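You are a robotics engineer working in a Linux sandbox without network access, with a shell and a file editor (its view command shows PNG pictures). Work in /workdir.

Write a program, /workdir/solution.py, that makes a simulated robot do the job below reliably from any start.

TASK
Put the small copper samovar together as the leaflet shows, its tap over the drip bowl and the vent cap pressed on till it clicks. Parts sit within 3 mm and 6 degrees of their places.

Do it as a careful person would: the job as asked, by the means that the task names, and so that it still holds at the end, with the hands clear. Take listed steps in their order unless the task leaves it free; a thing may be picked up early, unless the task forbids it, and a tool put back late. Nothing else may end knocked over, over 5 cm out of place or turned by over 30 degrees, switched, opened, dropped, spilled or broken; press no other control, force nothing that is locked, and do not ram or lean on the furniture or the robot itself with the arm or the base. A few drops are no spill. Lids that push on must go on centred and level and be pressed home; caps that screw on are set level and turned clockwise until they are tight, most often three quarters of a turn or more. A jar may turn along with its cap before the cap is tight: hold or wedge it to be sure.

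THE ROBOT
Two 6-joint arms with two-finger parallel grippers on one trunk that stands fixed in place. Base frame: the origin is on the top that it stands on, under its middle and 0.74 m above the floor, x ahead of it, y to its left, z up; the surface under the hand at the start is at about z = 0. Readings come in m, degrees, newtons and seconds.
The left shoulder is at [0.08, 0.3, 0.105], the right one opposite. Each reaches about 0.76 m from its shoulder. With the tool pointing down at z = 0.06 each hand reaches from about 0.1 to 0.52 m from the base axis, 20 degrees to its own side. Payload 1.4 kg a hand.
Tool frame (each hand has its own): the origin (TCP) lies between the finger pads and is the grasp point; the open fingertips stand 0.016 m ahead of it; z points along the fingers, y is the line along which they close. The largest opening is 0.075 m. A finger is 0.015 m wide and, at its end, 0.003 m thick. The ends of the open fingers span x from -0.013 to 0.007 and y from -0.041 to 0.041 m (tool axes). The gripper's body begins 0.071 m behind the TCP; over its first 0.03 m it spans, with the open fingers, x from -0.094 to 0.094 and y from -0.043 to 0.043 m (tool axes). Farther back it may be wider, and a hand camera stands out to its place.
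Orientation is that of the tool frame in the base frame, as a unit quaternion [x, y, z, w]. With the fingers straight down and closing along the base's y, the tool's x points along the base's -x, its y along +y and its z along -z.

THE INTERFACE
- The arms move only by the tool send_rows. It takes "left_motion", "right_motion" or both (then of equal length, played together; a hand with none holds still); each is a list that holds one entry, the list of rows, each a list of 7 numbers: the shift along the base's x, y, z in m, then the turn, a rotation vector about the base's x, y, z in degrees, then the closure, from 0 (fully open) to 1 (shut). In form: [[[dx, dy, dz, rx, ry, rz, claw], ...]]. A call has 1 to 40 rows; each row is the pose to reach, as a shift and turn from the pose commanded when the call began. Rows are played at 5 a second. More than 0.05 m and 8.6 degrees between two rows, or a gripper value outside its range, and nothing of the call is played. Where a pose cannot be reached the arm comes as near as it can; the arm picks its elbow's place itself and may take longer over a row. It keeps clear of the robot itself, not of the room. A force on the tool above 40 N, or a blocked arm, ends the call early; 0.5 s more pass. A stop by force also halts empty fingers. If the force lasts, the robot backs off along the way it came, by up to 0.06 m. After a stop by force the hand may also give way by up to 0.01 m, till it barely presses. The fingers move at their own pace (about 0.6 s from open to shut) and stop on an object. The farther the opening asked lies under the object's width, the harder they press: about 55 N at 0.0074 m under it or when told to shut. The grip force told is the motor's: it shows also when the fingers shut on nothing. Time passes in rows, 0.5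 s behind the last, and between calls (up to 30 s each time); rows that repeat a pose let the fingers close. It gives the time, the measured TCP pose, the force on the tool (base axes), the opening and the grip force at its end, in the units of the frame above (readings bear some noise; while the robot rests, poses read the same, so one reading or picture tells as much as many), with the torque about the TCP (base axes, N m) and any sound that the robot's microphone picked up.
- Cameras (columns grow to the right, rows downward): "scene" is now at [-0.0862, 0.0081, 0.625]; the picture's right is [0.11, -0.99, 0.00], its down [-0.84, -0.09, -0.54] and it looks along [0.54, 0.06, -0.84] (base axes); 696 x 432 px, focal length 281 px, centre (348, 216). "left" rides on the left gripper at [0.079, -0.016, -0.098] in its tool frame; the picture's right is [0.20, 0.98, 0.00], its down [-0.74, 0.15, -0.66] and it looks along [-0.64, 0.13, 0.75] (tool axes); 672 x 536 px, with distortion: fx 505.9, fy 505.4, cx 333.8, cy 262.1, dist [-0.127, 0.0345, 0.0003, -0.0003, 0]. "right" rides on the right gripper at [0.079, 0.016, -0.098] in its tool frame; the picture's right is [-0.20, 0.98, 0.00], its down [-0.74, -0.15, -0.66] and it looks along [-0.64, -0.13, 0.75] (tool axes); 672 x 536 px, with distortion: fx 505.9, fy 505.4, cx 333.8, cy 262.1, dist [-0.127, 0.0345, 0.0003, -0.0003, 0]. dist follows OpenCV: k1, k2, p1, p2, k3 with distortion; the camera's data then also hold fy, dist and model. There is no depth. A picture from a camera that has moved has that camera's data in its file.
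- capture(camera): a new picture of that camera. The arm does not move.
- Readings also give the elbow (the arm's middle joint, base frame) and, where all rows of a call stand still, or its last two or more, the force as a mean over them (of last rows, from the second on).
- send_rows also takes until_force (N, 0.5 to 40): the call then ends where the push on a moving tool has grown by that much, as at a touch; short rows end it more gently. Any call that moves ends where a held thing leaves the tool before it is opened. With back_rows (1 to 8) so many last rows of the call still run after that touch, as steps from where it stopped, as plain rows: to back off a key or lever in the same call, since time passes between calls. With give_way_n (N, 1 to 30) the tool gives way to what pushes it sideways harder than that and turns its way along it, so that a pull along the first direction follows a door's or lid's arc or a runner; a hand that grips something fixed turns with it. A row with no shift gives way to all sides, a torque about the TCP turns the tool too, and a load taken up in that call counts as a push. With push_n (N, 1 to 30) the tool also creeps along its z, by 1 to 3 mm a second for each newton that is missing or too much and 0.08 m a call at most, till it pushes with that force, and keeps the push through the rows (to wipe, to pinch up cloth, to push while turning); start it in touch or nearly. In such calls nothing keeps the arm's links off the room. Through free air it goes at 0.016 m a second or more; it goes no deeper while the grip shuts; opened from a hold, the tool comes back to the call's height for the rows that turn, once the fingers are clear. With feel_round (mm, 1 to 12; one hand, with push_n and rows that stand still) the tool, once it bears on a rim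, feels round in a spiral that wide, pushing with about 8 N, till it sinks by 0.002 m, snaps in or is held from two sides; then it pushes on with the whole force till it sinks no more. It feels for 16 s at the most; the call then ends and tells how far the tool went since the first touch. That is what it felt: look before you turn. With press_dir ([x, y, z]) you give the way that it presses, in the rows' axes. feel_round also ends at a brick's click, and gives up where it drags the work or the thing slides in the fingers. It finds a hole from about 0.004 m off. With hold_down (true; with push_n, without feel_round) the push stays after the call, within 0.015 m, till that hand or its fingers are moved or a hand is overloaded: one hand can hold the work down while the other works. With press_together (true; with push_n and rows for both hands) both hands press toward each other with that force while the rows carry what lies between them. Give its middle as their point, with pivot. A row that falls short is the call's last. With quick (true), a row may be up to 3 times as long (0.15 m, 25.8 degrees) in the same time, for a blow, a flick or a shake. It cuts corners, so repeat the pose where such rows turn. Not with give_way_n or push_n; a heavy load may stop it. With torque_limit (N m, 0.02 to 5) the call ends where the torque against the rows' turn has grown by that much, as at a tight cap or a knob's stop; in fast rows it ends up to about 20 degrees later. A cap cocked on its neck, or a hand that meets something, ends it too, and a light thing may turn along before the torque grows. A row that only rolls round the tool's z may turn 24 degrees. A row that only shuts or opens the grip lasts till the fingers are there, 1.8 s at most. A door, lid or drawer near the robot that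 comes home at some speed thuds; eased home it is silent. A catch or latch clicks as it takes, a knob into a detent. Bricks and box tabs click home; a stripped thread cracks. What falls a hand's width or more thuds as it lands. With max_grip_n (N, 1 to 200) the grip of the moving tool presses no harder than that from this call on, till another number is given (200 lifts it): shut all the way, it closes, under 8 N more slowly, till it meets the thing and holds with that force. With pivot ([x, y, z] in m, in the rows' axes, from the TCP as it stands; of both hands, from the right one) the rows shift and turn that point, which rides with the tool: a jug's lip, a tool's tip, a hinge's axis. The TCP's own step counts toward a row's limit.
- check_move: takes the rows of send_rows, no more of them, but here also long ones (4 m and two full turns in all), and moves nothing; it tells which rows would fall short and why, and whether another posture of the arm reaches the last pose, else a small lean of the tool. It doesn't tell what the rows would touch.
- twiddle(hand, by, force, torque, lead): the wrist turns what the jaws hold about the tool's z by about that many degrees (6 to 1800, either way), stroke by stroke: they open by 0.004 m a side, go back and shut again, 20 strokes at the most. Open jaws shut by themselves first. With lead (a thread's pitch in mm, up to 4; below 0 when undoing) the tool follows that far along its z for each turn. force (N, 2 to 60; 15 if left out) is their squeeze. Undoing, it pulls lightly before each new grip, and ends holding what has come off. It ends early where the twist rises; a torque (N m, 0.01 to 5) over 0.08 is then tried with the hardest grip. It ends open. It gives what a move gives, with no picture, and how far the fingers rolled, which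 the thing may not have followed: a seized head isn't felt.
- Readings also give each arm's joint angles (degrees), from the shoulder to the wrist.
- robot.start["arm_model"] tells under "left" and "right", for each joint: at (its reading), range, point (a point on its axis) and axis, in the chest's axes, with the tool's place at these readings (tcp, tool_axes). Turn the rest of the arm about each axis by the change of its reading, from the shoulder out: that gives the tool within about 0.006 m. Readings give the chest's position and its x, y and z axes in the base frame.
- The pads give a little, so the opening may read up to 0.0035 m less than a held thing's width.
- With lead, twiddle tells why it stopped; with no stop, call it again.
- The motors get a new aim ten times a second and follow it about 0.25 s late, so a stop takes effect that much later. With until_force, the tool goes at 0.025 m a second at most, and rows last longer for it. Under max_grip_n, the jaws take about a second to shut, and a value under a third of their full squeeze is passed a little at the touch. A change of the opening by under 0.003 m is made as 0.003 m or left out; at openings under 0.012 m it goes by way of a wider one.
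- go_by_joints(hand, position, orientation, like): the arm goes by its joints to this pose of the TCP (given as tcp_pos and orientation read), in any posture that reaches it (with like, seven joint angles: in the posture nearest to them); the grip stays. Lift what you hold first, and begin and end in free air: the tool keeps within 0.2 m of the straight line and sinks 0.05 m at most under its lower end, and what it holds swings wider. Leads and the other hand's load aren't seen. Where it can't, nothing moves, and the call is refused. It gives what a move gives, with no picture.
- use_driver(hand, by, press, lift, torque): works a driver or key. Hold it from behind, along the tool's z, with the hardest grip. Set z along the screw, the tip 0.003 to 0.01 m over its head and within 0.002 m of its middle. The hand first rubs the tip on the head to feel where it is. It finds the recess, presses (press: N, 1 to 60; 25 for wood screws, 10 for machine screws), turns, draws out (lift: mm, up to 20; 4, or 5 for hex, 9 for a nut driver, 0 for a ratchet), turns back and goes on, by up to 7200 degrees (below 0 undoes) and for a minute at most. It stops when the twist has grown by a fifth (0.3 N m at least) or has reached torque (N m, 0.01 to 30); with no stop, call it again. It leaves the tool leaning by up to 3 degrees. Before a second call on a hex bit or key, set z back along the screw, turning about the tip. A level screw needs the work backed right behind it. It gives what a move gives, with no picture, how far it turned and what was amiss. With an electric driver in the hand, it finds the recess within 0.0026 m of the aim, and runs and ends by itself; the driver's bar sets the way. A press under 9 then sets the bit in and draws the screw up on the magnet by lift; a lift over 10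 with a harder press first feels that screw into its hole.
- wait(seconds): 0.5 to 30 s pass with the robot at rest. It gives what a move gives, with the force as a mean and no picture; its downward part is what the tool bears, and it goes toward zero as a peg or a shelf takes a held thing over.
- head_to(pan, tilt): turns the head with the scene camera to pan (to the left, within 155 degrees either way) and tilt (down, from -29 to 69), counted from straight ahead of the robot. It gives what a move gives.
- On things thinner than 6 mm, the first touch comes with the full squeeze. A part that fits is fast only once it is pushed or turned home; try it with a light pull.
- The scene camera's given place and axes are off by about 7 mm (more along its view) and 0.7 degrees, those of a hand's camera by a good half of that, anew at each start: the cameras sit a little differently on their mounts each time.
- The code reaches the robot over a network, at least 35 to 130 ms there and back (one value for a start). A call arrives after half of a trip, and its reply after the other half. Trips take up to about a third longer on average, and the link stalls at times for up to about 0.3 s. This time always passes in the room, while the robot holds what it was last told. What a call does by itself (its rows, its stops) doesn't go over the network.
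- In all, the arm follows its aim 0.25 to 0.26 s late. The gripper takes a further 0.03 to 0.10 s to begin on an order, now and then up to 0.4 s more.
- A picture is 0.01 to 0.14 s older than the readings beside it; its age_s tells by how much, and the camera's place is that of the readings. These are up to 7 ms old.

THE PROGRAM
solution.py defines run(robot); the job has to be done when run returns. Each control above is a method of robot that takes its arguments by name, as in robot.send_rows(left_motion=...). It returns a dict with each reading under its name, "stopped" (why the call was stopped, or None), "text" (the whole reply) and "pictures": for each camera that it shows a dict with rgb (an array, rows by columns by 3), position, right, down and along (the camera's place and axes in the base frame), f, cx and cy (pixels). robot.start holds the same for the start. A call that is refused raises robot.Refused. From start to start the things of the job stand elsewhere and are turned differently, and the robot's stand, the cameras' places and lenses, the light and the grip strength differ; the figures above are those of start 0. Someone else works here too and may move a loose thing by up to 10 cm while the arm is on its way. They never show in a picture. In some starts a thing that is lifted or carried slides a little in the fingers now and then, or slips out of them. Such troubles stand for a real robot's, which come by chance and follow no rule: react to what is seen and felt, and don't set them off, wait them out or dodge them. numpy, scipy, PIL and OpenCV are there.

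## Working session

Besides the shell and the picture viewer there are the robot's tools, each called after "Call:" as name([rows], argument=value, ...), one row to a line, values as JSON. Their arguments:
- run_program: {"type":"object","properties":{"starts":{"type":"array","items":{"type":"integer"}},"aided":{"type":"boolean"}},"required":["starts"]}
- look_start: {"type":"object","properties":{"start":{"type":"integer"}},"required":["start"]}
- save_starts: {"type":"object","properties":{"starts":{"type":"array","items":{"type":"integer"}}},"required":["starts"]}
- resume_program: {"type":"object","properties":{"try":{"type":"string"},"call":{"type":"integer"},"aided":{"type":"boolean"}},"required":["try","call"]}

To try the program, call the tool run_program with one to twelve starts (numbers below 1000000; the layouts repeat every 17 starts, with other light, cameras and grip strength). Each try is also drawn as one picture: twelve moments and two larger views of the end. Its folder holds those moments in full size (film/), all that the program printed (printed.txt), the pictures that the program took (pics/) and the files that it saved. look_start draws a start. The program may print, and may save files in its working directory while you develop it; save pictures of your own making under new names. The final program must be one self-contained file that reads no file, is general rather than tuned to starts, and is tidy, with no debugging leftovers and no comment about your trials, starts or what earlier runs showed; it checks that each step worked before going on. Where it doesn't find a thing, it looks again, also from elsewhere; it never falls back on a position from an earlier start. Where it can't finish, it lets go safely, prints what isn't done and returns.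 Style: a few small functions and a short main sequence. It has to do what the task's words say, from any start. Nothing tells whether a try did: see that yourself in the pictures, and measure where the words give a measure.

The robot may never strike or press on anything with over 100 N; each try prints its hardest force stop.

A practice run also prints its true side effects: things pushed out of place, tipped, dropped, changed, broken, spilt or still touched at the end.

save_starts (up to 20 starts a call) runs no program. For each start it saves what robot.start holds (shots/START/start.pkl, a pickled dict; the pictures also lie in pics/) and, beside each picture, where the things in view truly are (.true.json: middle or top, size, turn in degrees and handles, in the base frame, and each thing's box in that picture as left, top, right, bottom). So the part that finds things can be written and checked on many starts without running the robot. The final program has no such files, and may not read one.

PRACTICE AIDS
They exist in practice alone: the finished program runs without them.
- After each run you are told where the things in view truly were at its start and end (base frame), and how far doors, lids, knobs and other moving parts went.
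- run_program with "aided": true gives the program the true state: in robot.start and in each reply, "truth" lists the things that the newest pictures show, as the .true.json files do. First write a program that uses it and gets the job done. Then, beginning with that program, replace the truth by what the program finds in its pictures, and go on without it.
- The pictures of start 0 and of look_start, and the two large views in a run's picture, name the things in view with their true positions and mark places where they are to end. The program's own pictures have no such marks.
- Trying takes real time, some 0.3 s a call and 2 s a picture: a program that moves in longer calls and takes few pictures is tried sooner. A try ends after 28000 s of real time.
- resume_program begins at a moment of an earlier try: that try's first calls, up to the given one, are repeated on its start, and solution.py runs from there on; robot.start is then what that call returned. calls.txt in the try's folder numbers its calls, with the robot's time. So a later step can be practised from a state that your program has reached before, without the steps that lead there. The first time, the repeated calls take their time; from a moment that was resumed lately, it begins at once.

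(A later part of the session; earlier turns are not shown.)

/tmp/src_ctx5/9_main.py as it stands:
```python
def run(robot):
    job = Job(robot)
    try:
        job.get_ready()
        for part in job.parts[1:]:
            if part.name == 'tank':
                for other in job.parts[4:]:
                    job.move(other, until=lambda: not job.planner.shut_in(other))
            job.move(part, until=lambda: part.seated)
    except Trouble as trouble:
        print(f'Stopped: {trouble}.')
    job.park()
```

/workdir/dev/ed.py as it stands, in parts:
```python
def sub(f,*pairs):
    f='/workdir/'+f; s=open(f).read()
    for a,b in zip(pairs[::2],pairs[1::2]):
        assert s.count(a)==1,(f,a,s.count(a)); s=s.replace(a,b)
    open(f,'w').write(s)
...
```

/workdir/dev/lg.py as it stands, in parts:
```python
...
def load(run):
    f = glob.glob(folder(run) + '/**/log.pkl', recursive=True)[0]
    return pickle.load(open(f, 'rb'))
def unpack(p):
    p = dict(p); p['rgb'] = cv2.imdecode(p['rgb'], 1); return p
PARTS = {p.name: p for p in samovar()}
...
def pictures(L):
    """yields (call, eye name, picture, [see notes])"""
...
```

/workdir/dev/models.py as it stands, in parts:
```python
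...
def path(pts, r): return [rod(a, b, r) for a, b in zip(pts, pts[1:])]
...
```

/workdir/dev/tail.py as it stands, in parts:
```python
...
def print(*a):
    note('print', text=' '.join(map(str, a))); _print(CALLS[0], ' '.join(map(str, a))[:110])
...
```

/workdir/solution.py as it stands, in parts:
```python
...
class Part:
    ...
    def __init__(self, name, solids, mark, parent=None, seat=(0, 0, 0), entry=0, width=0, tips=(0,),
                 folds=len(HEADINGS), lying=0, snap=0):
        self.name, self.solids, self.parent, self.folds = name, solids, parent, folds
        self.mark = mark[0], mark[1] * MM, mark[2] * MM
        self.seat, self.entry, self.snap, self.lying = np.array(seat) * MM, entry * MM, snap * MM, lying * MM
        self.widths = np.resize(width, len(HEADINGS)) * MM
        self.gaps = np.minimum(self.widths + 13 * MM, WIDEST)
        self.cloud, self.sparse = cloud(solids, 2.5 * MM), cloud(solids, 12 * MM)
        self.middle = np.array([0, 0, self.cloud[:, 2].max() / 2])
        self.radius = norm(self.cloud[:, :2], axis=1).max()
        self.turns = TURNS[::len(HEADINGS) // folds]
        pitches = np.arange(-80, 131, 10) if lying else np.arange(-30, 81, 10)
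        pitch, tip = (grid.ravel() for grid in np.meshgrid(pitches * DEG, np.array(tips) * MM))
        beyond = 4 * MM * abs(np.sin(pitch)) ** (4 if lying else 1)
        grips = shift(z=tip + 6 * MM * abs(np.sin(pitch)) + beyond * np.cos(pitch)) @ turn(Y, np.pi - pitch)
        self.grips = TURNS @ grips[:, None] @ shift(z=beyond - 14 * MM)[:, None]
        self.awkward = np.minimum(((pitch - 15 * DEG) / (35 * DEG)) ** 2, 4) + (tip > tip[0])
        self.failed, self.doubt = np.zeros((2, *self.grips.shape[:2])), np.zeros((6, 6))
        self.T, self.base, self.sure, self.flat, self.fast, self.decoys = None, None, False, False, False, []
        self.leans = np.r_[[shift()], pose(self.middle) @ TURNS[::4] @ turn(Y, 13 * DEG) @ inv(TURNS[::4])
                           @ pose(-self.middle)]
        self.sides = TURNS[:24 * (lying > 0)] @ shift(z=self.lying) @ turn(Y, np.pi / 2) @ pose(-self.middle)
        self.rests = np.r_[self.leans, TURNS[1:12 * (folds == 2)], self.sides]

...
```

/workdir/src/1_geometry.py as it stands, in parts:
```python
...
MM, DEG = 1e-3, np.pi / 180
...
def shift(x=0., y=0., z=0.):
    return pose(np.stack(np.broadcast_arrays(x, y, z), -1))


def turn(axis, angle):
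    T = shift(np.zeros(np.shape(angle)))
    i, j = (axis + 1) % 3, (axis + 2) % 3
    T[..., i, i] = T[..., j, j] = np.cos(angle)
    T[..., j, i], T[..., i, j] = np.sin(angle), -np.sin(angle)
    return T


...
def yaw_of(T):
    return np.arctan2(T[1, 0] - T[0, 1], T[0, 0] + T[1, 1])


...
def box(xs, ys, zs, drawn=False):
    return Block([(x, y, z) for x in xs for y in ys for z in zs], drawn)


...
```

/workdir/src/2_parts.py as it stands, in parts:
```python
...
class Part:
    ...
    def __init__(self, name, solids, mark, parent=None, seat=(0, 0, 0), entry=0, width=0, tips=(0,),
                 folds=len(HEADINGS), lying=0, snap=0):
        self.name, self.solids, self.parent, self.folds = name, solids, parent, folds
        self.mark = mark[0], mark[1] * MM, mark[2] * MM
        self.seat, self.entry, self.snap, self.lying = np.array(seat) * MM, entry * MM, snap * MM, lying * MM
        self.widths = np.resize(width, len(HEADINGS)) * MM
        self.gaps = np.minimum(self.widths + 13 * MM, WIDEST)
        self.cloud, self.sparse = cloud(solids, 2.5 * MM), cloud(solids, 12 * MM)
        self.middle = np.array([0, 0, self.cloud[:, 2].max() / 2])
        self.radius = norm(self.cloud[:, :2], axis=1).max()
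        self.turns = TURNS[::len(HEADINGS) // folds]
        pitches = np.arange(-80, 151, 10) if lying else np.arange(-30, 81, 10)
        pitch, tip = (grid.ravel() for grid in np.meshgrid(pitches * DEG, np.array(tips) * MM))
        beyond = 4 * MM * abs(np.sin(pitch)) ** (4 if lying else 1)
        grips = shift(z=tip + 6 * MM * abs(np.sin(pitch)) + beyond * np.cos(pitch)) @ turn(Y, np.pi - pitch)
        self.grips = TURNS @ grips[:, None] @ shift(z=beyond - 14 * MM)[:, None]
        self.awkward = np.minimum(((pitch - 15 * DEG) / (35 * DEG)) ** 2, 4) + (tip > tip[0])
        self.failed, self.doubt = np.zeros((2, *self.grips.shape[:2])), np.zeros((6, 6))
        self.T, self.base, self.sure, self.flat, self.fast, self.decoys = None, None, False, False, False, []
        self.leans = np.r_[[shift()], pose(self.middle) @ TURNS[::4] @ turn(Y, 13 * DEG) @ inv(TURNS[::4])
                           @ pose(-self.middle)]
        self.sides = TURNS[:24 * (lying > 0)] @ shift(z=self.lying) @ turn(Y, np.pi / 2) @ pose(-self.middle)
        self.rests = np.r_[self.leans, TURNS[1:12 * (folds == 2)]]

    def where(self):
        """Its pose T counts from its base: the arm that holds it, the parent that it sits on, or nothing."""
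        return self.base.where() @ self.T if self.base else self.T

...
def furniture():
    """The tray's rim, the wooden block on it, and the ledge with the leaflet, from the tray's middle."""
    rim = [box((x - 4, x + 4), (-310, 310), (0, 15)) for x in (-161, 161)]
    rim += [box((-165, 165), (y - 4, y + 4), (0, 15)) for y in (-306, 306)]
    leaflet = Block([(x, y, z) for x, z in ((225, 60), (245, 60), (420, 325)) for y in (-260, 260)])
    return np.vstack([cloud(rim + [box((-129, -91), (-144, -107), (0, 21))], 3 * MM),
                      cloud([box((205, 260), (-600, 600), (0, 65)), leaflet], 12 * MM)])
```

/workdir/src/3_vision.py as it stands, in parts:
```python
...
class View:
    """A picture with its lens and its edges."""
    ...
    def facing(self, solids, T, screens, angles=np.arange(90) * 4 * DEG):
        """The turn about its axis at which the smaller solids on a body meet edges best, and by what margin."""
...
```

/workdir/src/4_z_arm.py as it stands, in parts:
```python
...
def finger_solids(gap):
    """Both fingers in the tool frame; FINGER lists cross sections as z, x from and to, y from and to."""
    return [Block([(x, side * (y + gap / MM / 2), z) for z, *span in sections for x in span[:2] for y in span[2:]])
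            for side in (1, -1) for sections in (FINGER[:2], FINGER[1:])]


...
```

```bash
cd /workdir; cat src/8_job.py src/9_main.py; cat build.sh; ls dev; cat dev/tail.py 2>/dev/null | head -80
```

```text
# ---------------------------------------------------------------- taking and putting

def apart(A, B):
    """How far two poses are apart, with a radian counted as 0.1 m."""
    return norm(twist(inv(A) @ B) * np.r_[1, 1, 1, .1, .1, .1])


class Job(Watch):
    def approach(self, part):
        """Brings a hand before the part, looking again until the part is where the grip was planned for."""
        choice = self.planner.choose_grip(part)
        for _ in range(4):
            arm, grip, planned = self.arms[choice[0]], part.grips[choice[1:]], part.where()
            arm.withdraw()
            arm.gap, arm.span = part.gaps[choice[2]], part.widths[choice[2]]
            self.travel(arm, arm.joints(planned @ grip @ shift(z=-BACK)))
            if part not in self.look(arm, part):
                self.find(part)
            before, choice = choice, self.planner.choose_grip(part, keep=choice)
            if choice == before and apart(arm.tool(), part.where() @ grip @ shift(z=-BACK)) < .02:
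                part.failed[choice[0], :, (choice[2] + np.arange(-1, 2)) % len(HEADINGS)] += 1.5
                return arm, grip
        raise Trouble(f'the {part.name} does not stay where it was seen')

    def pick(self, part):
        arm, grip = self.approach(part)
        arm.way_out, planned = arm.tool(), part.where()
        arm.steer(part.where() @ grip @ shift(z=-28 * MM))
        if part not in self.look(arm, part) and self.in_sight(arm, part) or apart(planned, part.where()) > .012:
            raise Trouble(f'the {part.name} is not where it was')
        arm.steer(part.where() @ grip @ shift(z=-8 * MM), step=.01)
        for _ in range(3):
            miss = (part.where() @ grip - arm.tool())[:3, 3]
            if norm(miss) > .9 * MM:
                arm.move(miss, step=.01)
        arm.grip(0)
        if not arm.holds():
            raise Trouble(f'the fingers missed the {part.name}')
        arm.way_out = shift(z=self.planner.rise(part, part.where())) @ arm.tool()
        self.take(arm, part)
        arm.withdraw()
        self.check_held(part)
        part.failed[:] = 0

    def take(self, arm, part):
        """The pads draw the part's axis to their middle."""
        self.belief.rebase(part, arm)
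        arm.load, part.flat = part, False
        pads = adjoint(inv(part.T) @ shift(z=8 * MM))
        self.belief.loosen(part, pads @ spread(np.r_[.7, 2, .7], np.r_[2, 1.5, 1]) @ pads.T + part.stray(0, 2, 0, 0))
        z = apply(inv(part.T), np.array([0, 0, 8 * MM]))[0, 2]
        self.belief.assume(part, np.array([[0, 0, z], [0, 0, z + .02]] + [[0, .02, z]] * int(arm.span < .01)), Y, 0, .2)

    def check_held(self, part, *under):
        """Looks how the part lies in the fingers, and over what. What that hand can't see, the other one looks at."""
        seen = self.look(part.base, part, *under)
        if not {part, *under} <= set(seen):
            seen += self.inspect(part, *under)
            self.park()
        if part not in seen:
            raise Trouble(f'the {part.name} does not show in the fingers')
        if under and not any(other.seated for other in seen):
            part.base.withdraw()
            self.search()
            raise Trouble('the samovar is not where it was')

    @staticmethod
    def hover(arm, miss):
        """Moves the hand until miss gives nothing sideways and little downward."""
        for _ in range(5):
            if norm(miss()[:2]) > .5 * MM or miss()[2] < -2 * MM:
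                arm.move(miss() * [1, 1, miss()[2] < 0], step=.01)

    def line_up(self, part, goal, entry, *under):
        """Brings the held part down to just over the place that goal gives."""
        arm, held = part.base, part.T
        self.look(arm, part, *under)
        if apart(held, part.T) > .008:
            raise Trouble(f'the {part.name} has slid in the fingers')
        arm.way_out = arm.tool()
        arm.steer(shift(z=entry + 13 * MM) @ goal() @ inv(part.T), step=.01)
        self.check_held(part, *under)
        arm.steer(shift(z=entry + 7 * MM) @ goal() @ inv(part.T), step=.01)
        self.hover(arm, lambda: (shift(z=entry + 3 * MM) @ goal() - part.where())[:3, 3])

    def lower(self, part, goal):
        """Lets the part straight down to the goal, or till it bears on something. Gives how far it is left above."""
        arm, blocked = part.base, 0
        while blocked < 4 * MM and (miss := (goal - part.where())[:3, 3])[2] < -.3 * MM:
            step = np.clip(-miss[2], 2 * MM, 5 * MM)
            arm.move(np.r_[.6 * miss[:2], -step], step=.003)
            blocked = max(0, blocked + step + miss[2] - (goal - part.where())[2, 3])
        return (part.where() - goal)[2, 3]

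    def let_go(self, arm, home):
        """Opens the fingers and draws them back. A part let go at home is seated, until a picture tells otherwise."""
        part, arm.load = arm.load, None
        self.belief.rebase(part, part.parent if home else None)
        if home:
            self.belief.forget(part, pose(part.seat) @ turn(Z, yaw_of(part.T)), part.stray(.6, 2, .3, .3), part.parent)
            self.belief.loosen(self.foot, self.foot.stray(.5, .2, 0, 0))
        else:
            self.belief.loosen(part, part.stray(1.5, 2, 2, 2))
        arm.way_out = arm.tool() @ shift(z=-BACK)
        arm.grip(min(arm.span + 10 * MM, WIDEST))
        arm.withdraw()

    def put(self, part, anywhere=False):
        """Takes the held part home, or if this grip can't, to a spot from which another can."""
        arm, (turned, spot) = part.base, self.planner.choose_place(part, anywhere)
        home = spot is None

        def goal():
            """Aims a hair short, as leaning fingers leave a part a little ahead."""
            T = part.home() @ turned if home else spot
            return pose((T @ inv(part.T))[:3, 2] * [-MM, -MM, 0]) @ T

        self.travel(arm, arm.joints(shift(z=self.planner.rise(part, goal())) @ goal() @ inv(part.T)))
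        self.line_up(part, goal, part.entry * home, *[part.parent] * home)
        arm.sounds = ''
        if self.lower(part, goal()) > 3.5 * MM and home:
            raise Trouble(f'the {part.name} met something on the way in')
        self.let_go(arm, home)
        if home:
            self.verify(arm, part)
        elif part not in self.look(arm, part):
            self.find(part)

    def press(self, part):
        """Pushes on the part with the shut fingers, down and a little toward the foot's middle, till it snaps."""
        arm, push = self.planner.choose_push(part)
        arm.withdraw()
        arm.gap, arm.sounds = 0, ''
        self.travel(arm, arm.joints(part.home() @ push @ shift(z=-BACK)))
        self.look(arm, part, part.parent)
        arm.way_out = arm.tool()
        arm.steer(shift(z=15 * MM) @ part.home() @ push)
        self.look(arm, part, part.parent)
        touch, inward, aims = part.home() @ push, -part.home()[:3, 0], []
        self.hover(arm, lambda: (shift(z=4 * MM) @ touch - arm.tool())[:3, 3])
        while ((depth := (touch - arm.tool())[2, 3]) < 9 * MM and len(aims) < 24 and 'snap' not in arm.sounds
               and arm.reply[arm.name + '_contact_force'][2] < 36):
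            aims.append(arm.aim)
            arm.steer(pose(.2 * inward * max(depth + 3 * MM, 0) - [0, 0, depth + 3 * MM]) @ touch)
        arm.play(aims[::-1] or [arm.aim])
        arm.withdraw()
        self.verify(arm, part)

    @staticmethod
    def misfit(part):
        """How far the part is off its place, as a share of what the job allows."""
        miss = min((twist(inv(part.home() @ other) @ part.where()) for other in part.turns), key=lambda m: abs(m[5]))
        return max(norm(miss[:3]) / (3 * MM), norm(miss[3:5]) / (4 * DEG),
                   abs(miss[5]) / (6 * DEG) * (part.folds < len(HEADINGS)))

    def verify(self, arm, part):
        """Looks whether the part sits on its place; if not, it counts as loose again."""
        if part.snap and 'snap' in arm.sounds:
            part.seat[2], part.snap, part.fast, part.flat = part.seat[2] - part.snap, 0, True, True
            return self.belief.forget(part, pose(part.seat), part.stray(.2, 0, .2, .2), part.parent)
        seen = part in self.look(arm, part)
        if not seen or self.in_view(arm, part) < .8 or self.misfit(part) > .5:
            seen = self.inspect(part)
        part.flat = bool(seen) and self.misfit(part) < .75
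        if not part.flat:
            self.belief.rebase(part, None)
            raise Trouble(f'the {part.name} does not sit on its place')

    def recover(self):
        """Gets the hands out of tight places after a mishap."""
        for arm in self.arms:
            if arm.load and not arm.holds():
                self.lose(arm.load)
                arm.load = None
            if not arm.load and arm.gap == 0 and arm.opening > 3 * MM:
                arm.grip(min(arm.span + 13 * MM, WIDEST))
            arm.withdraw()

    def move(self, part, until):
        """Picks and puts the part until the condition holds, trying again after mishaps."""
        for _ in range(12):
            try:
                self.recover()
                if part.T is None:
                    self.find(part)
                if not part.held and until():
                    return
                if part.seated:
                    self.press(part)
                else:
                    if not part.held:
                        self.pick(part)
                    self.put(part)
            except Trouble as trouble:
                print(f'Trying again: {trouble}.')
        raise Trouble(f'the {part.name} could not be put in its place')

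    def assemble(self):
        for i, part in enumerate(self.parts):
            if not part.done:
                for other in self.parts[:i:-1]:
                    if other.known:
                        self.move(other, until=lambda: not self.planner.in_the_way(other, part))
                self.move(part, until=lambda: part.done)

    def audit(self):
        """Looks the samovar over with both hands. What is off its place counts as loose, with all that sits over it."""
        for arm, part in product(self.arms, (self.parts[3], self.parts[-3])):
            for q in self.viewpoints(arm, *part.bounds(), 1):
                with suppress(Trouble):
                    self.travel(arm, q)
                    self.look(arm, *[p for p in self.parts if p.folds < len(HEADINGS) and self.in_view(arm, p) > .5])
        for i, part in enumerate(self.parts):
            if part.parent and part.seated and self.misfit(part) > 1:
                for other in [part] if part.seat[:2].any() else self.parts[:i - 1:-1]:
                    if not other.fast:
                        self.belief.rebase(other, None)
                        other.flat = False

    def finish(self):
        """Sets down what is still held, and gets the hands clear."""
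        with suppress(Trouble):
            self.recover()
        for arm in self.arms:
            with suppress(Trouble):
                if arm.load:
                    self.put(arm.load, anywhere=True)
            with suppress(Trouble):
                if arm.load:
                    self.lower(arm.load, shift(*arm.load.where()[:2, 3]))
                    self.let_go(arm, False)
        with suppress(Trouble):
            self.park()


def run(robot):
    job = Job(robot)
    try:
        job.get_ready()
        for _ in range(3):
            if not all(part.done for part in job.parts):
                job.assemble()
                job.audit()
    except Trouble as trouble:
        print(f'Stopped: {trouble}.')
    job.finish()
    left = [part.name for part in job.parts if not part.done]
    print(f"Not in place: {', '.join(left)}." if left else 'The samovar is put together.')
#!/bin/bash
# build.sh [dev files...]: src/*.py + given dev files -> solution.py
cd /workdir; cat src/[0-9]*.py > solution.py; for f in "$@"; do cat dev/$f.py >> solution.py; done; python3 -m py_compile solution.py
aided.py
arm0.py
ba.py
base0.py
best.py
bias.py
cal.pkl
cal0.py
cal1.py
cal2.py
col.py
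crop.py
d1.py
d2.py
d3.py
d4.py
d5.py
d6.py
d7.py
data.py
ed.py
f0.py
f1.py
f2.py
flex.py
flex2.py
furn.py
geo.py
hv.py
kin.py
lg.py
match.py
models.py
mont.py
moves.py
near.py
o1
o2
obs0.pkl
obs_11.pkl
obs_14.pkl
obs_6.pkl
ov.py
peek.py
pl.py
plansim.py
poses_bowl.pkl
poses_cap.pkl
poses_crown.pkl
poses_foot.pkl
poses_grate.pkl
poses_infuser.pkl
poses_key.pkl
poses_lid.pkl
poses_pot.pkl
poses_tank.pkl
poses_top.pkl
pr.py
rep.py
replay.py
sf.sh
shape_bowl.json
shape_cap.json
shape_crown.json
shape_finger.json
shape_foot.json
shape_grate.json
shape_infuser.json
shape_key.json
shape_lid.json
shape_pot.json
shape_tank.json
shape_top.json
shapefit.py
shapes.json
shapes.py
stiff.py
sv.py
t1.py
tail.py
yw.py


# ================= development only
import pickle, time, traceback
LOG = []
NAMES = dict(zip(['samovar foot', 'iron grate', 'brass drip bowl', 'copper samovar tank', 'brass tap key', 'copper samovar lid', 'brass vent cap', 'brass crown', 'small white teapot', 'steel tea infuser', 'small teapot lid'],
                 ['foot', 'grate', 'drip bowl', 'tank', 'tap key', 'lid', 'vent cap', 'crown', 'teapot', 'infuser', 'teapot lid']))
TRUTH = {}
CALLS = [0]
def true_pose(t):
    T = turn(Z, (t['yaw'] + 90) * DEG)
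    T[:3, 3] = np.array(t['centre']) - T[:3, 0] * {'samovar foot': -.040, 'copper samovar tank': -.0255}.get(t['name'], 0)
    T[2, 3] = t['foot_top_z'][0]
    return T
class Spy:
    def __init__(s, robot):
        s.robot, s.start, s.Refused = robot, robot.start, robot.Refused
        s.keep('start', {}, robot.start)
    def keep(s, name, kw, r):
        for t in r.get('truth') or []: TRUTH[NAMES.get(t['name'], t['name'])] = t
        slim = {k: v for k, v in r.items() if k != 'pictures'}
        slim['pictures'] = {c: {k: (v if k != 'rgb' else cv2.imencode('.png', np.asarray(v))[1]) for k, v in p.items()} for c, p in (r.get('pictures') or {}).items()}
        LOG.append(('call', CALLS[0], name, kw, slim))
    def __getattr__(s, name):
        def call(**kw):
            r = getattr(s.robot, name)(**kw); CALLS[0] += 1
            s.keep(name, kw, r); return r
        return call
def note(tag, **kw): LOG.append(('note', CALLS[0], tag, kw))
def fmt(v, n=1): return '[' + ' '.join('%.*f' % (n, x) for x in np.ravel(v)) + ']'
_locate, _see, _facing = View.locate, Belief.see, View.facing
FITS = []
def locate(self, *a, **k):
    r = _locate(self, *a, **k); FITS.append((r, a[2], a[3])); return r
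View.locate = locate
def facing(self, *a):
    r = _facing(self, *a); note('facing', margin=round(float(r[1]), 1), yaw=round(float(yaw_of(r[0]) / DEG))); return r
View.facing = facing
def note_see(self, eye, part, ok, fit, **kw):
    screens = [(n, T) for s, T in self.screens(eye, part) for n in [([p.name for p in self.parts if p.solids is s] + ['hand'])[0]]]
    note('see', eye=getattr(eye, 'name', 'scene'), part=part.name, ok=ok, fit=tuple(fit), guess=FITS[0][1], S=FITS[0][2], held=part.held, seated=part.seated, where=part.where(), T=part.T,
         camera=eye.camera(eye.error), q=getattr(eye, 'q', None), error=eye.error.copy(), opening=getattr(eye, 'opening', 0), screens=screens, truth=TRUTH.get(part.name),
         mount=getattr(eye, 'mount', None), scores=[(f[0].score, f[0].merit) for f in FITS], **kw)
def see(self, eye, part, *a, **k):
    del FITS[:]; ok = _see(self, eye, part, *a, **k); f, far = FITS[0][0], FITS[-1][0]
    moved = far.score > max(f.score + .03, self.FOUND) and far.merit > f.merit + 6
    note_see(self, eye, part, ok, far if moved else f, moved='MOVED' if moved else '')
    return ok
Belief.see = see
_make_out = Watch.make_out
def make_out(self, eye, part):
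    del FITS[:]; ok = _make_out(self, eye, part); note_see(self.belief, eye, part, ok, FITS[0][0], moved='MAKEOUT'); return ok
Watch.make_out = make_out
def trace(cls, name):
    old = getattr(cls, name)
    def new(self, *a, **k):
        note('>' + name, part=getattr(a[0], 'name', None) if a else None, held=a[0].load.name if a and getattr(a[0], 'load', None) else None, args=[x for x in a[1:] if isinstance(x, (bool, np.bool_))])
        r = old(self, *a, **k)
        note('<' + name, poses={p.name: p.where() for p in self.parts if p.T is not None}, result=r if isinstance(r, (bool, float, np.bool_)) else None)
        return r
    setattr(cls, name, new)
for n in ('pick', 'put', 'line_up', 'lower', 'let_go', 'take', 'verify', 'press', 'inspect', 'find', 'search', 'audit'): trace(Job, n)
_print = print
def print(*a):
    note('print', text=' '.join(map(str, a))); _print(CALLS[0], ' '.join(map(str, a))[:110])
_play = Arm.play
def play(self, poses, *a, **k):
    try: _play(self, poses, *a, **k)
    finally: note('play', arm=self.name, aim=self.aim, reading=self.reading, tool=self.tool(), load=self.load and self.load.where(), force=self.reply[self.name + '_contact_force'], opening=self.opening)
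Arm.play = play
_run = run
def run(robot):
    t0 = time.process_time()
    try: _run(Spy(robot))
    except Exception: traceback.print_exc(file=__import__('sys').stdout)
    print('calls', CALLS[0], 'cpu %.0f' % (time.process_time() - t0), 'clock', [e[4]['clock'] for e in LOG if e[0] == 'call' and 'clock' in e[4]][-1])
    pickle.dump(LOG, open('log.pkl', 'wb'))
```

```bash
cd /workdir; cat /tmp/t.py; cat dev/plansim.py; ls runs* tries* 2>/dev/null | tail -30; ls
```

```text
import sys; sys.path.insert(0,'/workdir/dev')
from plansim import *
job=make(16); pl=job.planner; L=load('021_start33')
for e in L:
    if e[0]=='note' and 'poses' in e[3] and e[1]<=219: poses=e[3]['poses']
    if e[0]=='note' and e[2]=='see' and e[3]['eye']!='scene': job.arms[e[3]['eye']=='right'].error=e[3]['error']
    if e[0]=='note' and e[2]=='see' and e[3]['eye']=='scene': sc=e[3]
for p in job.parts: p.T=poses[p.name]
pic=[p for c,eye,p,n in pictures(L) if eye=='scene'][-1]
job.head.view=View(unpack(pic)); job.head.error=sc['error']; pl.tray=Survey(job.head).tray
print('tray',fmt(pl.tray[:3,3]/MM),yaw_of(pl.tray)/DEG,'foot',fmt(job.foot.T[:3,3]/MM),yaw_of(job.foot.T)/DEG)
cap=job.parts[6]; tree=pl.obstacles(cap)
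print(np.round(cap.T,3), 'in tray', fmt(apply(inv(pl.tray)@cap.T,cap.middle)/MM))
for a in job.arms:
    tools=cap.T@cap.grips
    q=a.joints(tools); slack=np.minimum(q-LOW,HIGH-q).min(-1)
    for g in range(len(cap.grips)):
        for h in range(24):
            if slack[g,h]>2*DEG:
                c,r,_=a.balls(q[g,h],cap.gaps[h]); d=tree.query(c)[0]-r; f=c[:,2]-r
                if d.min()>-.008 and f.min()>-.001: print(a.name[0],g%24*10-80,g//24,h*15,'slack %.0f'%(slack[g,h]/DEG),'room %.1f floor %.1f'%(d.min()/MM,f.min()/MM),'ball',d.argmin(),fmt(c[d.argmin()]/MM,0))
from lg import *
import json,time
class R: pass
def make(s):
    r=R(); r.start=pickle.load(open(f'/workdir/shots/{s}/start.pkl','rb')); job=Job(r); TR={}
    for cam in ('left','right','scene'):
        for t in json.load(open(f'/workdir/shots/{s}/pics/000_{cam}.true.json'))['things']: TR[NAMES.get(t['name'],t['name'])]=t
    job.planner.tray=pose(np.r_[TR['green tray']['centre'][:2],0])
    for p in job.parts:
        if p.name in TR:
            T=true_pose(TR[p.name]); T[2,3]=job.planner.floor(T[:,3]); p.T=T if p.folds<24 else pose(T[:3,3])
    if s==16: job.parts[6].T=shift(.571,-.073)@job.parts[6].sides[0]
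    for a in job.arms: a.q=job.parking(a); a.reading=a.tool()
    return job
def seat(p): p.snap=0; h=p.home(); p.base=p.parent; p.T=inv(p.parent.where())@h
def move(job,p):
    pl=job.planner
    c=pl.choose_grip(p); a=job.arms[c[0]]; g=p.grips[c[1:]]; a.gap=a.opening=p.gaps[c[2]]; a.span=p.widths[c[2]]
    cost=pl.rate_pose(p,p.T,pl.obstacles(p))[c]
    for o in job.arms:
        if o is not a and abs(o.q-job.parking(o)).max()>.01: pl.route(o,job.parking(o)); o.q=job.parking(o)
    v1=len(pl.route(a,a.joints(p.T@g@shift(z=-BACK))))
    a.q=a.joints(shift(z=pl.rise(p,p.T))@p.T@g); p.T=inv(g); p.base=a; a.load=p; a.gap=a.opening=a.span
    h,sp=pl.choose_place(p,False); goal=sp if h is None else p.home()@h
    v2=len(pl.route(a,a.joints(shift(z=pl.rise(p,goal))@goal@g)))
    a.q=a.joints(goal@g@shift(z=-BACK)); p.T=goal; p.base=a.load=None; a.gap=a.opening=p.gaps[c[2]]
    if sp is None: seat(p)
    return '%s%d%s%s%s%s'%('LR'[c[0]],(c[1]%24*10-80 if len(p.sides) else c[1]%12*10-30),'^'*(c[1]//(24 if len(p.sides) else 12)),'e'*int(a.span>p.widths[6]),'v'*(v1+v2-2),'(%.1f)'%cost if cost>2.5 else '')
if __name__=='__main__':
  for s in map(int,sys.argv[1].split(',')):
    job=make(s); pl=job.planner; out=[]; t0=time.time()
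    for p in job.parts[1:]:
        if p.T is None: seat(p); out.append(p.name[:5]+':?'); continue
        txt=p.name.split()[-1]+':'
        try:
            if p.name=='tank':
                for o in job.parts[4:]:
                    if o.T is not None and pl.in_the_way(o,p): out.append('[%s %s]'%(o.name,move(job,o)))
            for n in range(5):
                txt+=move(job,p)
                if p.seated: break
        except Trouble as e:
            txt+=' FAIL(%s)'%e; seat(p)
            for a in job.arms: a.load=None; a.q=job.parking(a)
        out.append(txt)
    print(s,' '.join(out),'%.0fs'%(time.time()-t0),flush=True)
009_start6
010_start6
011_start6
012_start1
012_start4
012_start7
012_start8
013_start104
015_start20
015_start25
015_start26
015_start28
015_start32
015_start33
016_start20
017_start20
018_start20
019_start25
019_start26
019_start28
019_start31
019_start32
019_start33
020_start31
021_start33
021_start34
021_start35
021_start36
021_start38
021_start39
__pycache__
build.sh
dev
pics
runs
shots
show_true.py
solution.py
src
start0
```

```bash
cd /workdir; OMP_NUM_THREADS=1 python3 /tmp/t.py; ls -d runs/*/ 2>/dev/null | tail -3; ls shots/16 shots/16/pics; python3 - <<'E'
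import json
for t in json.load(open('/workdir/shots/16/pics/000_scene.true.json'))['things']: print(t['name'],t['centre'],t.get('size'),t['yaw'])
E
```

```text
tray [384.8 102.4 0.0] -1.0050888061523435 foot [409.1 102.1 6.3] -1.0586624531645388
[[-0.007  0.138  0.99   0.567]
 [ 0.007  0.99  -0.138 -0.084]
 [-1.     0.006 -0.007  0.008]
 [ 0.     0.     0.     1.   ]] in tray [194.8 -183.8 7.5]
r 120 0 0 slack 31 room -5.0 floor 1.8 ball 16 [589 -62 66]
r 130 0 0 slack 50 room 0.7 floor 2.1 ball 16 [578 -60 68]
r 120 1 0 slack 30 room -5.7 floor 1.8 ball 17 [585 -112 66]
r 130 1 0 slack 49 room -1.6 floor 2.1 ball 16 [581 -60 68]
runs/021_start36/
runs/021_start38/
runs/021_start39/
shots/16:
pics
start.pkl

shots/16/pics:
000_left.json
000_left.png
000_left.true.json
000_right.json
000_right.png
000_right.true.json
000_scene.json
000_scene.png
000_scene.true.json
iron grate [0.164, 0.068, 0.012] [0.046, 0.046, 0.023] 0.0
copper samovar tank [0.429, 0.3, 0.07] [0.17, 0.171, 0.128] -90.0
brass tap key [0.501, 0.104, 0.028] [0.029, 0.018, 0.044] 68.0
copper samovar lid [0.46, -0.03, 0.02] [0.12, 0.12, 0.027] -90.0
brass crown [0.526, -0.235, 0.018] [0.061, 0.061, 0.036] 88.0
small white teapot [0.154, -0.046, 0.028] [0.13, 0.074, 0.056] -106.0
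steel tea infuser [0.3, 0.219, 0.026] [0.046, 0.046, 0.039] -169.0
small teapot lid [0.339, -0.266, 0.013] [0.046, 0.046, 0.026] 136.0
brass vent cap [0.571, -0.073, 0.008] [0.016, 0.016, 0.018] 84.0
samovar foot [0.36, 0.11, 0.028] [0.124, 0.204, 0.044] -90.0
green tray [0.38, 0.11, 0.01] [0.62, 0.33, 0.02] -90.0
samovar leaflet [0.698, 0.115, 0.193] [0.42, 0.193, 0.265] -91.0
```

View /workdir/shots/16/pics/000_scene.png

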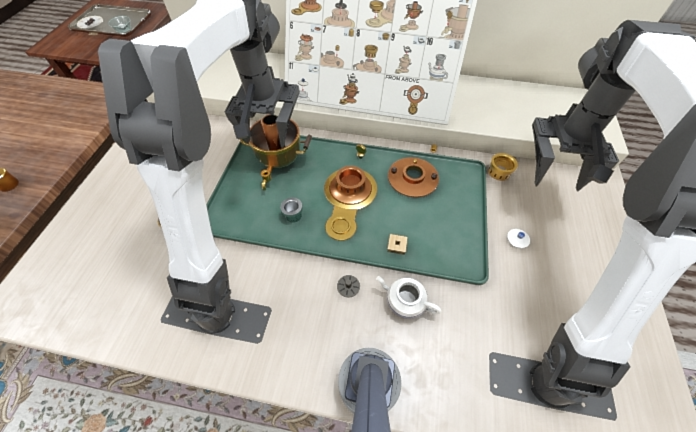

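```bash
cd /workdir; cat dev/lg.py dev/ed.py; cat dev/d7.py | head -40; cat dev/yw.py; cat dev/rep.py
```

```text
"""log tools: load(run) ; python3 dev/lg.py run [see|play|all] [from] [to]"""
import sys, glob, pickle, os
sys.path.insert(0, '/workdir')
import numpy as np, cv2
src = ''.join(open(f).read() for f in sorted(glob.glob('/workdir/src/[0-9]*.py')))
exec(src)
exec(open('/workdir/dev/tail.py').read().split('class Spy')[0])
def fmt(v, n=1): return '[' + ' '.join('%.*f' % (n, x) for x in np.ravel(v)) + ']'
def folder(run):
    return run if os.path.isdir(run) else sorted(glob.glob('/workdir/runs/*%s*' % run))[-1]
def load(run):
    f = glob.glob(folder(run) + '/**/log.pkl', recursive=True)[0]
    return pickle.load(open(f, 'rb'))
def unpack(p):
    p = dict(p); p['rgb'] = cv2.imdecode(p['rgb'], 1); return p
PARTS = {p.name: p for p in samovar()}
def centre(name, T): return apply(T, PARTS[name].middle + [{'foot': -.040, 'tank': -.0265}.get(name, 0), 0, 0])[0]
def pictures(L):
    """yields (call, eye name, picture, [see notes])"""
    out = []; last = {}
    for e in L:
        if e[0] == 'call':
            for c, p in e[4]['pictures'].items():
                if e[2] == 'capture' or e[2] == 'start':
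                    last[c] = (e[1], c, p, []); out.append(last[c])
        elif e[2] == 'see': last[e[3]['eye']][3].append(e[3])
    return out
def overlay(p, notes, scale=2, crop=None, guess=False):
    pic = unpack(p); v = View(pic)
    im = cv2.resize(pic['rgb'][..., ::-1].copy(), None, fx=scale, fy=scale, interpolation=cv2.INTER_CUBIC)
    box = None
    for n in notes:
        part = PARTS[n['part']]
        screens = [(PARTS[s].solids if s != 'hand' else finger_solids(n['opening']), T) for s, T in n['screens']]
        for T, col in ([(n['guess'], (255, 0, 0))] if guess or not n['ok'] else []) + [(n['fit'][2], (0, 255, 0) if n['ok'] else (0, 0, 255))]:
            pts, ways = v.outline(part.solids, T, screens, 3)
            if len(pts):
                px = v.project(apply(T, pts))
                for u in (px + .5) * scale - .5: cv2.circle(im, (int(u[0] * 16), int(u[1] * 16)), 10, col, -1, cv2.LINE_AA, 4)
                if crop == n['part']: box = px.min(0), px.max(0)
    if box is not None:
        c, r = (box[0] + box[1]) / 2 * scale, ((box[1] - box[0]).max() / 2 + 25) * scale
        im = cv2.resize(cv2.getRectSubPix(im, (int(2 * r), int(2 * r)), tuple(map(float, c))), (480, 480), interpolation=cv2.INTER_AREA)
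    return im
if __name__ == '__main__':
    L = load(sys.argv[1]); what = sys.argv[2] if len(sys.argv) > 2 else 'all'
    a, b = (int(sys.argv[3]) if len(sys.argv) > 3 else 0), (int(sys.argv[4]) if len(sys.argv) > 4 else 10 ** 6)
    for e in L:
        if not a <= e[1] <= b: continue
        if e[0] == 'call':
            if e[4].get('stopped'): print(e[1], 'STOPPED', e[4]['stopped'])
            snd = [l for l in (e[4].get('text') or '').split('\n') if 'sound' in l.lower() or 'heard' in l.lower()]
            if snd: print(e[1], 'SOUND', snd)
            continue
        tag, n = e[2], e[3]
        if tag == 'see' and what in ('all', 'see'):
            inn = twist(inv(n['guess']) @ n['fit'][2]); sd = np.sqrt(np.diag(n['S']))
            t = n['truth']; d = ''
            if t: d = 'e-t ' + fmt((centre(n['part'], n['where']) - t['centre']) / MM) + ' tilt %.0f/%d' % (tilt_of(n['where']) / DEG, t['tilt']) + (' yaw %.0f/%.0f' % (yaw_of(n['where']) / DEG, (t['yaw'] + 270) % 360 - 180) if PARTS[n['part']].folds < 24 else '')
            print(e[1], ' see', n['eye'][0], n['part'], 'HELD' if n['held'] else '', 'ok' if n['ok'] else 'FAIL', '/'.join('%.2f' % s[0] for s in n['scores']), 'inn', fmt(inn[:3] / MM), fmt(inn[3:] / DEG, 0), n['moved'], d)
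        elif tag == 'play' and what in ('all', 'play'):
            lag = np.r_[n['reading'][:3, 3] - n['aim'][:3, 3], twist(n['reading'] @ inv(n['aim']))[3:]]
            print(e[1], ' play', n['arm'][0], 'tool', fmt(n['tool'][:3, 3] / MM), 'lag', fmt(lag[:3] / MM), fmt(lag[3:] / DEG), 'F', fmt(n['force']), 'open %.1f' % (n['opening'] / MM), ('load ' + fmt(n['load'][:3, 3] / MM) + ' tilt %.1f' % (tilt_of(n['load']) / DEG)) if n['load'] is not None else '')
        elif tag[0] == '>': print(e[1], tag, n['part'])
        elif tag in ('<lower', '<press'): print(e[1], tag, n['result'])
        elif tag not in ('see', 'play') and tag[0] != '<': print(e[1], tag, n)
def sub(f,*pairs):
    f='/workdir/'+f; s=open(f).read()
    for a,b in zip(pairs[::2],pairs[1::2]):
        assert s.count(a)==1,(f,a,s.count(a)); s=s.replace(a,b)
    open(f,'w').write(s)
def cut(f,a,b,new):
    f='/workdir/'+f; s=open(f).read(); assert s.count(a)==1,(f,a,s.count(a)); i=s.index(a); j=s.index(b,i+1) if b else len(s)
    open(f,'w').write(s[:i]+new+s[j:])
"""upright against lying on logged pictures"""
from lg import *
import time
for d in sorted(sum([glob.glob('/workdir/runs/%s*'%a) for a in sys.argv[1:]],[])):
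    L=load(d); out={}
    for c,eye,p,notes in pictures(L):
        for n in notes:
            part=PARTS[n['part']]
            if not part.lying or n['held'] or n['seated'] or eye=='scene' or not n['truth'] or len(out.get(part.name,[]))>=7: continue
            if n['fit'][0]<.15: continue
            v=View(unpack(p)); mid=apply(n['where'],part.middle)[0]
            guess=n['guess'] if n['moved']=='MAKEOUT' else inv(n['camera'])@pose(mid-part.middle if tilt_of(n['where'])<.5 else mid*[1,1,0]+[0,0,mid[2]-part.lying])@shift(.003,-.002,.001)
            S=n['S'] if n['moved']=='MAKEOUT' else part.stray(6,3,3,2)+spread(1,.5)
            screens=[(PARTS[s].solids if s!='hand' else finger_solids(n['opening']),T) for s,T in n['screens']]
            up=part.rests
            a=v.locate(part.solids,part.middle,guess,S,screens,up,tries=8); b=v.locate(part.solids,part.middle,guess,S,screens,part.sides,tries=8)
            if tilt_of(b.turn)<1: b=b._replace(score=0,merit=-99)
            out.setdefault(part.name,[]).append('%.2f/%.2f(%+.0f)%s'%(a.score,b.score,np.clip(b.merit-a.merit,-99,99),'L'*(n['truth']['tilt']>45)))
    for k,o in out.items(): print(d.split('/')[-1][4:],k[-3:],*o,flush=True)
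"""yw.py run: true yaw / place changes of seated parts"""
from lg import *
for d in sorted(sum([glob.glob('/workdir/runs/%s*'%a) for a in sys.argv[1:]],[])):
    L=load(d); last={}; cur=''; out=[]; seated=set(['foot'])
    for e in L:
        if e[0]=='note':
            if e[2] in ('>pick','>put','>press','>audit'): cur=e[2][1:]+' '+str(e[3]['part'])
            if e[2]=='>verify': seated.add(e[3]['part'] if e[3]['part'] in PARTS else cur.split(' ',1)[1])
            if e[2]=='>pick': seated.discard(e[3]['part'])
            continue
        for t in e[4].get('truth') or []:
            n=NAMES.get(t['name'],t['name'])
            if n in seated and n in ('foot','tank','lid','tap key','teapot'):
                y=(t['yaw']+180)%180-90
                if abs(y-last.get(n,0))>=2: out.append('%d:%s %+d (%s)'%(e[1],n,y,cur)); last[n]=y
    print(d.split('/')[-1],*out,sep=' | ')
"""rep.py prefix: one or two lines per run"""
from lg import *
GOOD={'grate':(0,.040),'drip bowl':(-.108,.024),'tank':(-.026,.104),'tap key':(-.083,.094),'lid':(0,.138),'vent cap':(.043,.142),'crown':(0,.166),'teapot':(0,.204),'infuser':(0,.222),'teapot lid':(0,.248)}
for d in sorted(sum([glob.glob('/workdir/runs/%s*'%a) for a in sys.argv[1:]],[])):
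    if not glob.glob(d+'/**/log.pkl',recursive=True): print(d,'no log'); continue
    L=load(d); last={}; ev=[]; handled=set(); cur=None; picks={}; heard=[]
    for e in L:
        if e[0]=='note':
            if e[2]=='>pick': cur=e[3]['part']
            if e[2]=='>take': handled.add(cur); picks[cur]=picks.get(cur,0)+1
            if e[2]=='print' and not e[3]['text'].startswith('calls'): ev.append('%d:%s'%(e[1],e[3]['text'].replace('Trying again: the ','')[:60]))
            continue
        if e[4].get('heard'): heard.append('%d:%s(%s)'%(e[1],e[4]['heard'],cur))
        if e[4].get('stopped'): ev.append('%d:STOP %s'%(e[1],e[4]['stopped'][:40]))
        for t in e[4].get('truth') or []:
            n=NAMES.get(t['name'],t['name']); m=norm(np.subtract(t['centre'],last[n]['centre'])) if n in last else 0
            if n not in handled and m>.0025: ev.append('%d:[%s moved %.0f during %s]'%(e[1],n,m/MM,cur))
            last[n]=t
    bad=[]
    if 'foot' in last:
        F=true_pose(last['foot'])
        for n,(x,z) in GOOD.items():
            if n not in last: continue
            t=last[n]; m=(np.array(t['centre'])-[F[0,3]+x,F[1,3],z])/MM; y=((t['yaw']-last['foot']['yaw'])+90)%180-90 if PARTS[n].folds<24 else 0
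            if abs(m).max()>2.1 or abs(y)>2.5 or t['tilt']>2: bad.append('%s%s y%d t%d'%(n,fmt(m,0),y,t['tilt']))
    s=int(d.split('start')[-1]); print(d.split('/')[-1],'L%d'%(s%17),'calls',L[-1][1],'regrips',{k:v for k,v in picks.items() if v>1},*heard,'| OFF' if bad else '',*bad)
    if ev: print('    ',*ev[:14])
```

```bash
cd /workdir; python3 - <<'E'
import sys; sys.path.insert(0,'dev')
from ed import *
sub('src/2_parts.py','np.arange(-80, 151, 10)','np.arange(-80, 131, 10)',
 'box((205, 260), (-600, 600), (0, 65))','box((208, 260), (-600, 600), (0, 60))',
 "        grips = shift(z=tip + 6 * MM * abs(np.sin(pitch)) + beyond * np.cos(pitch)) @ turn(Y, np.pi - pitch)\n",
 "        height = tip + 6 * MM * abs(np.sin(pitch)) + np.where(pitch < np.pi / 2, beyond, 4 * MM) * np.cos(pitch)\n        grips = shift(z=height) @ turn(Y, np.pi - pitch)\n")
sub('dev/plansim.py','c[1]%24*10-80','c[1]%22*10-80','(24 if len','(22 if len')
E
sed -i 's/g%24\*10-80,g\/\/24/g%22*10-80,g\/\/22/' /tmp/t.py; export OMP_NUM_THREADS=1; python3 /tmp/t.py | tail -5
cat > dev/d8.py <<'E'
"""local facing on logged pictures"""
from lg import *
import time
A=np.arange(-24,25,2)*DEG
for d in sorted(sum([glob.glob('/workdir/runs/%s*'%a) for a in sys.argv[1:]],[])):
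    L=load(d); out=[]; off=0; n_ok=0
    for c,eye,p,notes in pictures(L):
        if eye=='scene': continue
        v=None
        for n in notes:
            part=PARTS[n['part']]
            if part.folds!=1 or not n['truth'] or not n['ok'] or n['moved']=='MAKEOUT': continue
            err=((n['truth']['yaw']+90-yaw_of(n['where'])/DEG)+90)%180-90
            if part.name=='foot': off=.8*off+.2*err; continue
            v=v or View(unpack(p))
            screens=[(PARTS[s].solids if s!='hand' else finger_solids(n['opening']),T) for s,T in n['screens']]
            T=inv(n['camera'])@n['where']
            o,m=v.facing(part.solids,T,screens,A); a=yaw_of(o)/DEG
            if abs(err-off)>3 or (abs(a)>3 and m>1): out.append('%d:%s%s e%+.0f f%+.0f m%.0f'%(c,part.name,'H'*n['held'],err-off,a,m))
            else: n_ok+=1
    print(d.split('/')[-1],'fine',n_ok,*out,sep=' | ',flush=True)
E
(python3 dev/d8.py 021_start35 021_start39 > /tmp/o1 &  python3 dev/d8.py 021_start34 021_start38 020_start31 > /tmp/o2; wait); cat /tmp/o1 /tmp/o2
```

```text
 [ 0.     0.     0.     1.   ]] in tray [194.8 -183.8 7.5]
r 120 0 0 slack 31 room -0.7 floor 1.8 ball 16 [588 -61 66]
r 130 0 0 slack 50 room 7.1 floor 2.1 ball 16 [576 -60 68]
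r 120 1 0 slack 30 room -2.7 floor 1.8 ball 14 [586 -65 50]
r 130 1 0 slack 49 room 4.9 floor 2.1 ball 16 [579 -60 68]
021_start35 | fine | 175 | 148:tankH e-7 f-6 m39 | 150:tankH e-7 f-6 m39 | 153:tankH e-7 f-6 m64 | 168:tank e-4 f-4 m39 | 378:teapot e+1 f-6 m3 | 685:lid e-0 f-4 m2
021_start39 | fine | 88 | 219:lid e+5 f+2 m-1 | 306:lid e-3 f-4 m42
020_start31 | fine | 91 | 206:tank e+0 f-10 m5
021_start34 | fine | 76 | 274:tank e-0 f+24 m2 | 299:teapotH e-8 f-8 m25 | 301:teapotH e-8 f-8 m25 | 314:teapot e-9 f-8 m14
021_start38 | fine | 86
```

```bash
cd /workdir; export OMP_NUM_THREADS=1; cat dev/bias.py; python3 dev/bias.py 020 021 2>&1 | cut -c1-260; ls runs/021_start34
```

```text
from lg import *
OFF={'foot':-.040,'tank':-.0262}
def axis(n,t): return np.array(t['centre'][:2])-OFF.get(n,0)*np.array([np.cos((t['yaw']+90)*DEG),np.sin((t['yaw']+90)*DEG)])
R={}; F={}
for d in sorted(sum([glob.glob('/workdir/runs/%s*'%a) for a in sys.argv[1:]],[])):
    L=load(d); last={}; cur=None; et={}
    for e in L:
        n=e[3]
        if e[0]=='call':
            for t in e[4].get('truth') or []: last[NAMES.get(t['name'],t['name'])]=t
            continue
        if e[2]=='>put': cur=n['part']; et={}
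        if e[2]=='see' and n['ok'] and n['truth']: et[n['part']]=(n['where'][:2,3]-axis(n['part'],n['truth']))/MM
        if e[2]=='<line_up' and cur in et and PARTS[cur].parent.name in et: keep=et[cur]-et[PARTS[cur].parent.name]
        if e[2]=='<verify':
            p=PARTS[cur]; R.setdefault(cur,[]).append(np.r_[keep,(axis(cur,last[cur])-axis(p.parent.name,last[p.parent.name])-p.seat[:2])/MM])
    for n,p in PARTS.items():
        if n in last and n in R and last['teapot lid']['centre'][2]>.24:
            o=sum([q.seat[:2] for q in (p,p.parent) if q]); F.setdefault(n,[]).append((axis(n,last[n])-axis('foot',last['foot'])-p.seat[:2])/MM)
for n,a in R.items():
    a=np.array(a); f=np.array(F[n]); print('%-10s n%d  e-t held-parent %s sd%s | true on parent %s sd%s | end, from foot %s sd%s max %.1f'%(n,len(a),fmt(a[:,:2].mean(0)),fmt(a[:,:2].std(0)),fmt(a[:,2:].mean(0)),fmt(a[:,2:].std(0)),fmt(f.mean(0)),fmt(f.std(0)),norm(f,axis=1).max()))
grate      n7  e-t held-parent [0.8 -0.3] sd[0.4 0.6] | true on parent [-1.4 -0.3] sd[0.5 0.7] | end, from foot [-1.0 0.0] sd[0.0 0.0] max 1.0
drip bowl  n7  e-t held-parent [-0.1 0.4] sd[0.2 0.9] | true on parent [-0.4 0.3] sd[0.7 0.5] | end, from foot [0.0 0.4] sd[0.6 0.5] max 1.4
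tank       n8  e-t held-parent [-0.9 0.2] sd[0.6 0.7] | true on parent [-0.2 0.1] sd[0.5 0.3] | end, from foot [0.2 0.4] sd[0.6 0.5] max 1.3
tap key    n8  e-t held-parent [-0.2 0.3] sd[0.5 1.0] | true on parent [0.6 0.9] sd[0.5 3.5] | end, from foot [0.6 -1.8] sd[0.5 2.1] max 6.1
lid        n8  e-t held-parent [-0.6 -0.0] sd[0.5 0.6] | true on parent [0.5 0.4] sd[0.5 0.9] | end, from foot [0.8 0.8] sd[0.7 0.7] max 2.2
vent cap   n10  e-t held-parent [-0.4 -0.0] sd[0.4 0.7] | true on parent [-0.0 0.3] sd[0.0 1.9] | end, from foot [0.8 1.6] sd[0.7 2.4] max 6.1
crown      n6  e-t held-parent [-1.1 -0.3] sd[0.7 0.9] | true on parent [0.0 -0.0] sd[0.7 0.3] | end, from foot [0.6 0.4] sd[0.5 0.5] max 1.4
teapot     n6  e-t held-parent [-0.5 0.6] sd[0.5 0.7] | true on parent [0.0 -0.2] sd[0.8 0.7] | end, from foot [0.6 0.4] sd[1.4 0.8] max 2.2
infuser    n6  e-t held-parent [-0.7 -0.4] sd[0.6 0.9] | true on parent [0.2 -0.3] sd[0.4 0.5] | end, from foot [0.8 0.2] sd[1.6 1.0] max 3.0
teapot lid n6  e-t held-parent [-0.9 0.2] sd[0.4 1.0] | true on parent [0.5 -0.2] sd[0.5 0.4] | end, from foot [1.4 0.2] sd[1.6 1.0] max 3.2
calls.txt
film
film.png
log.pkl
pics
printed.txt
solution.py
```

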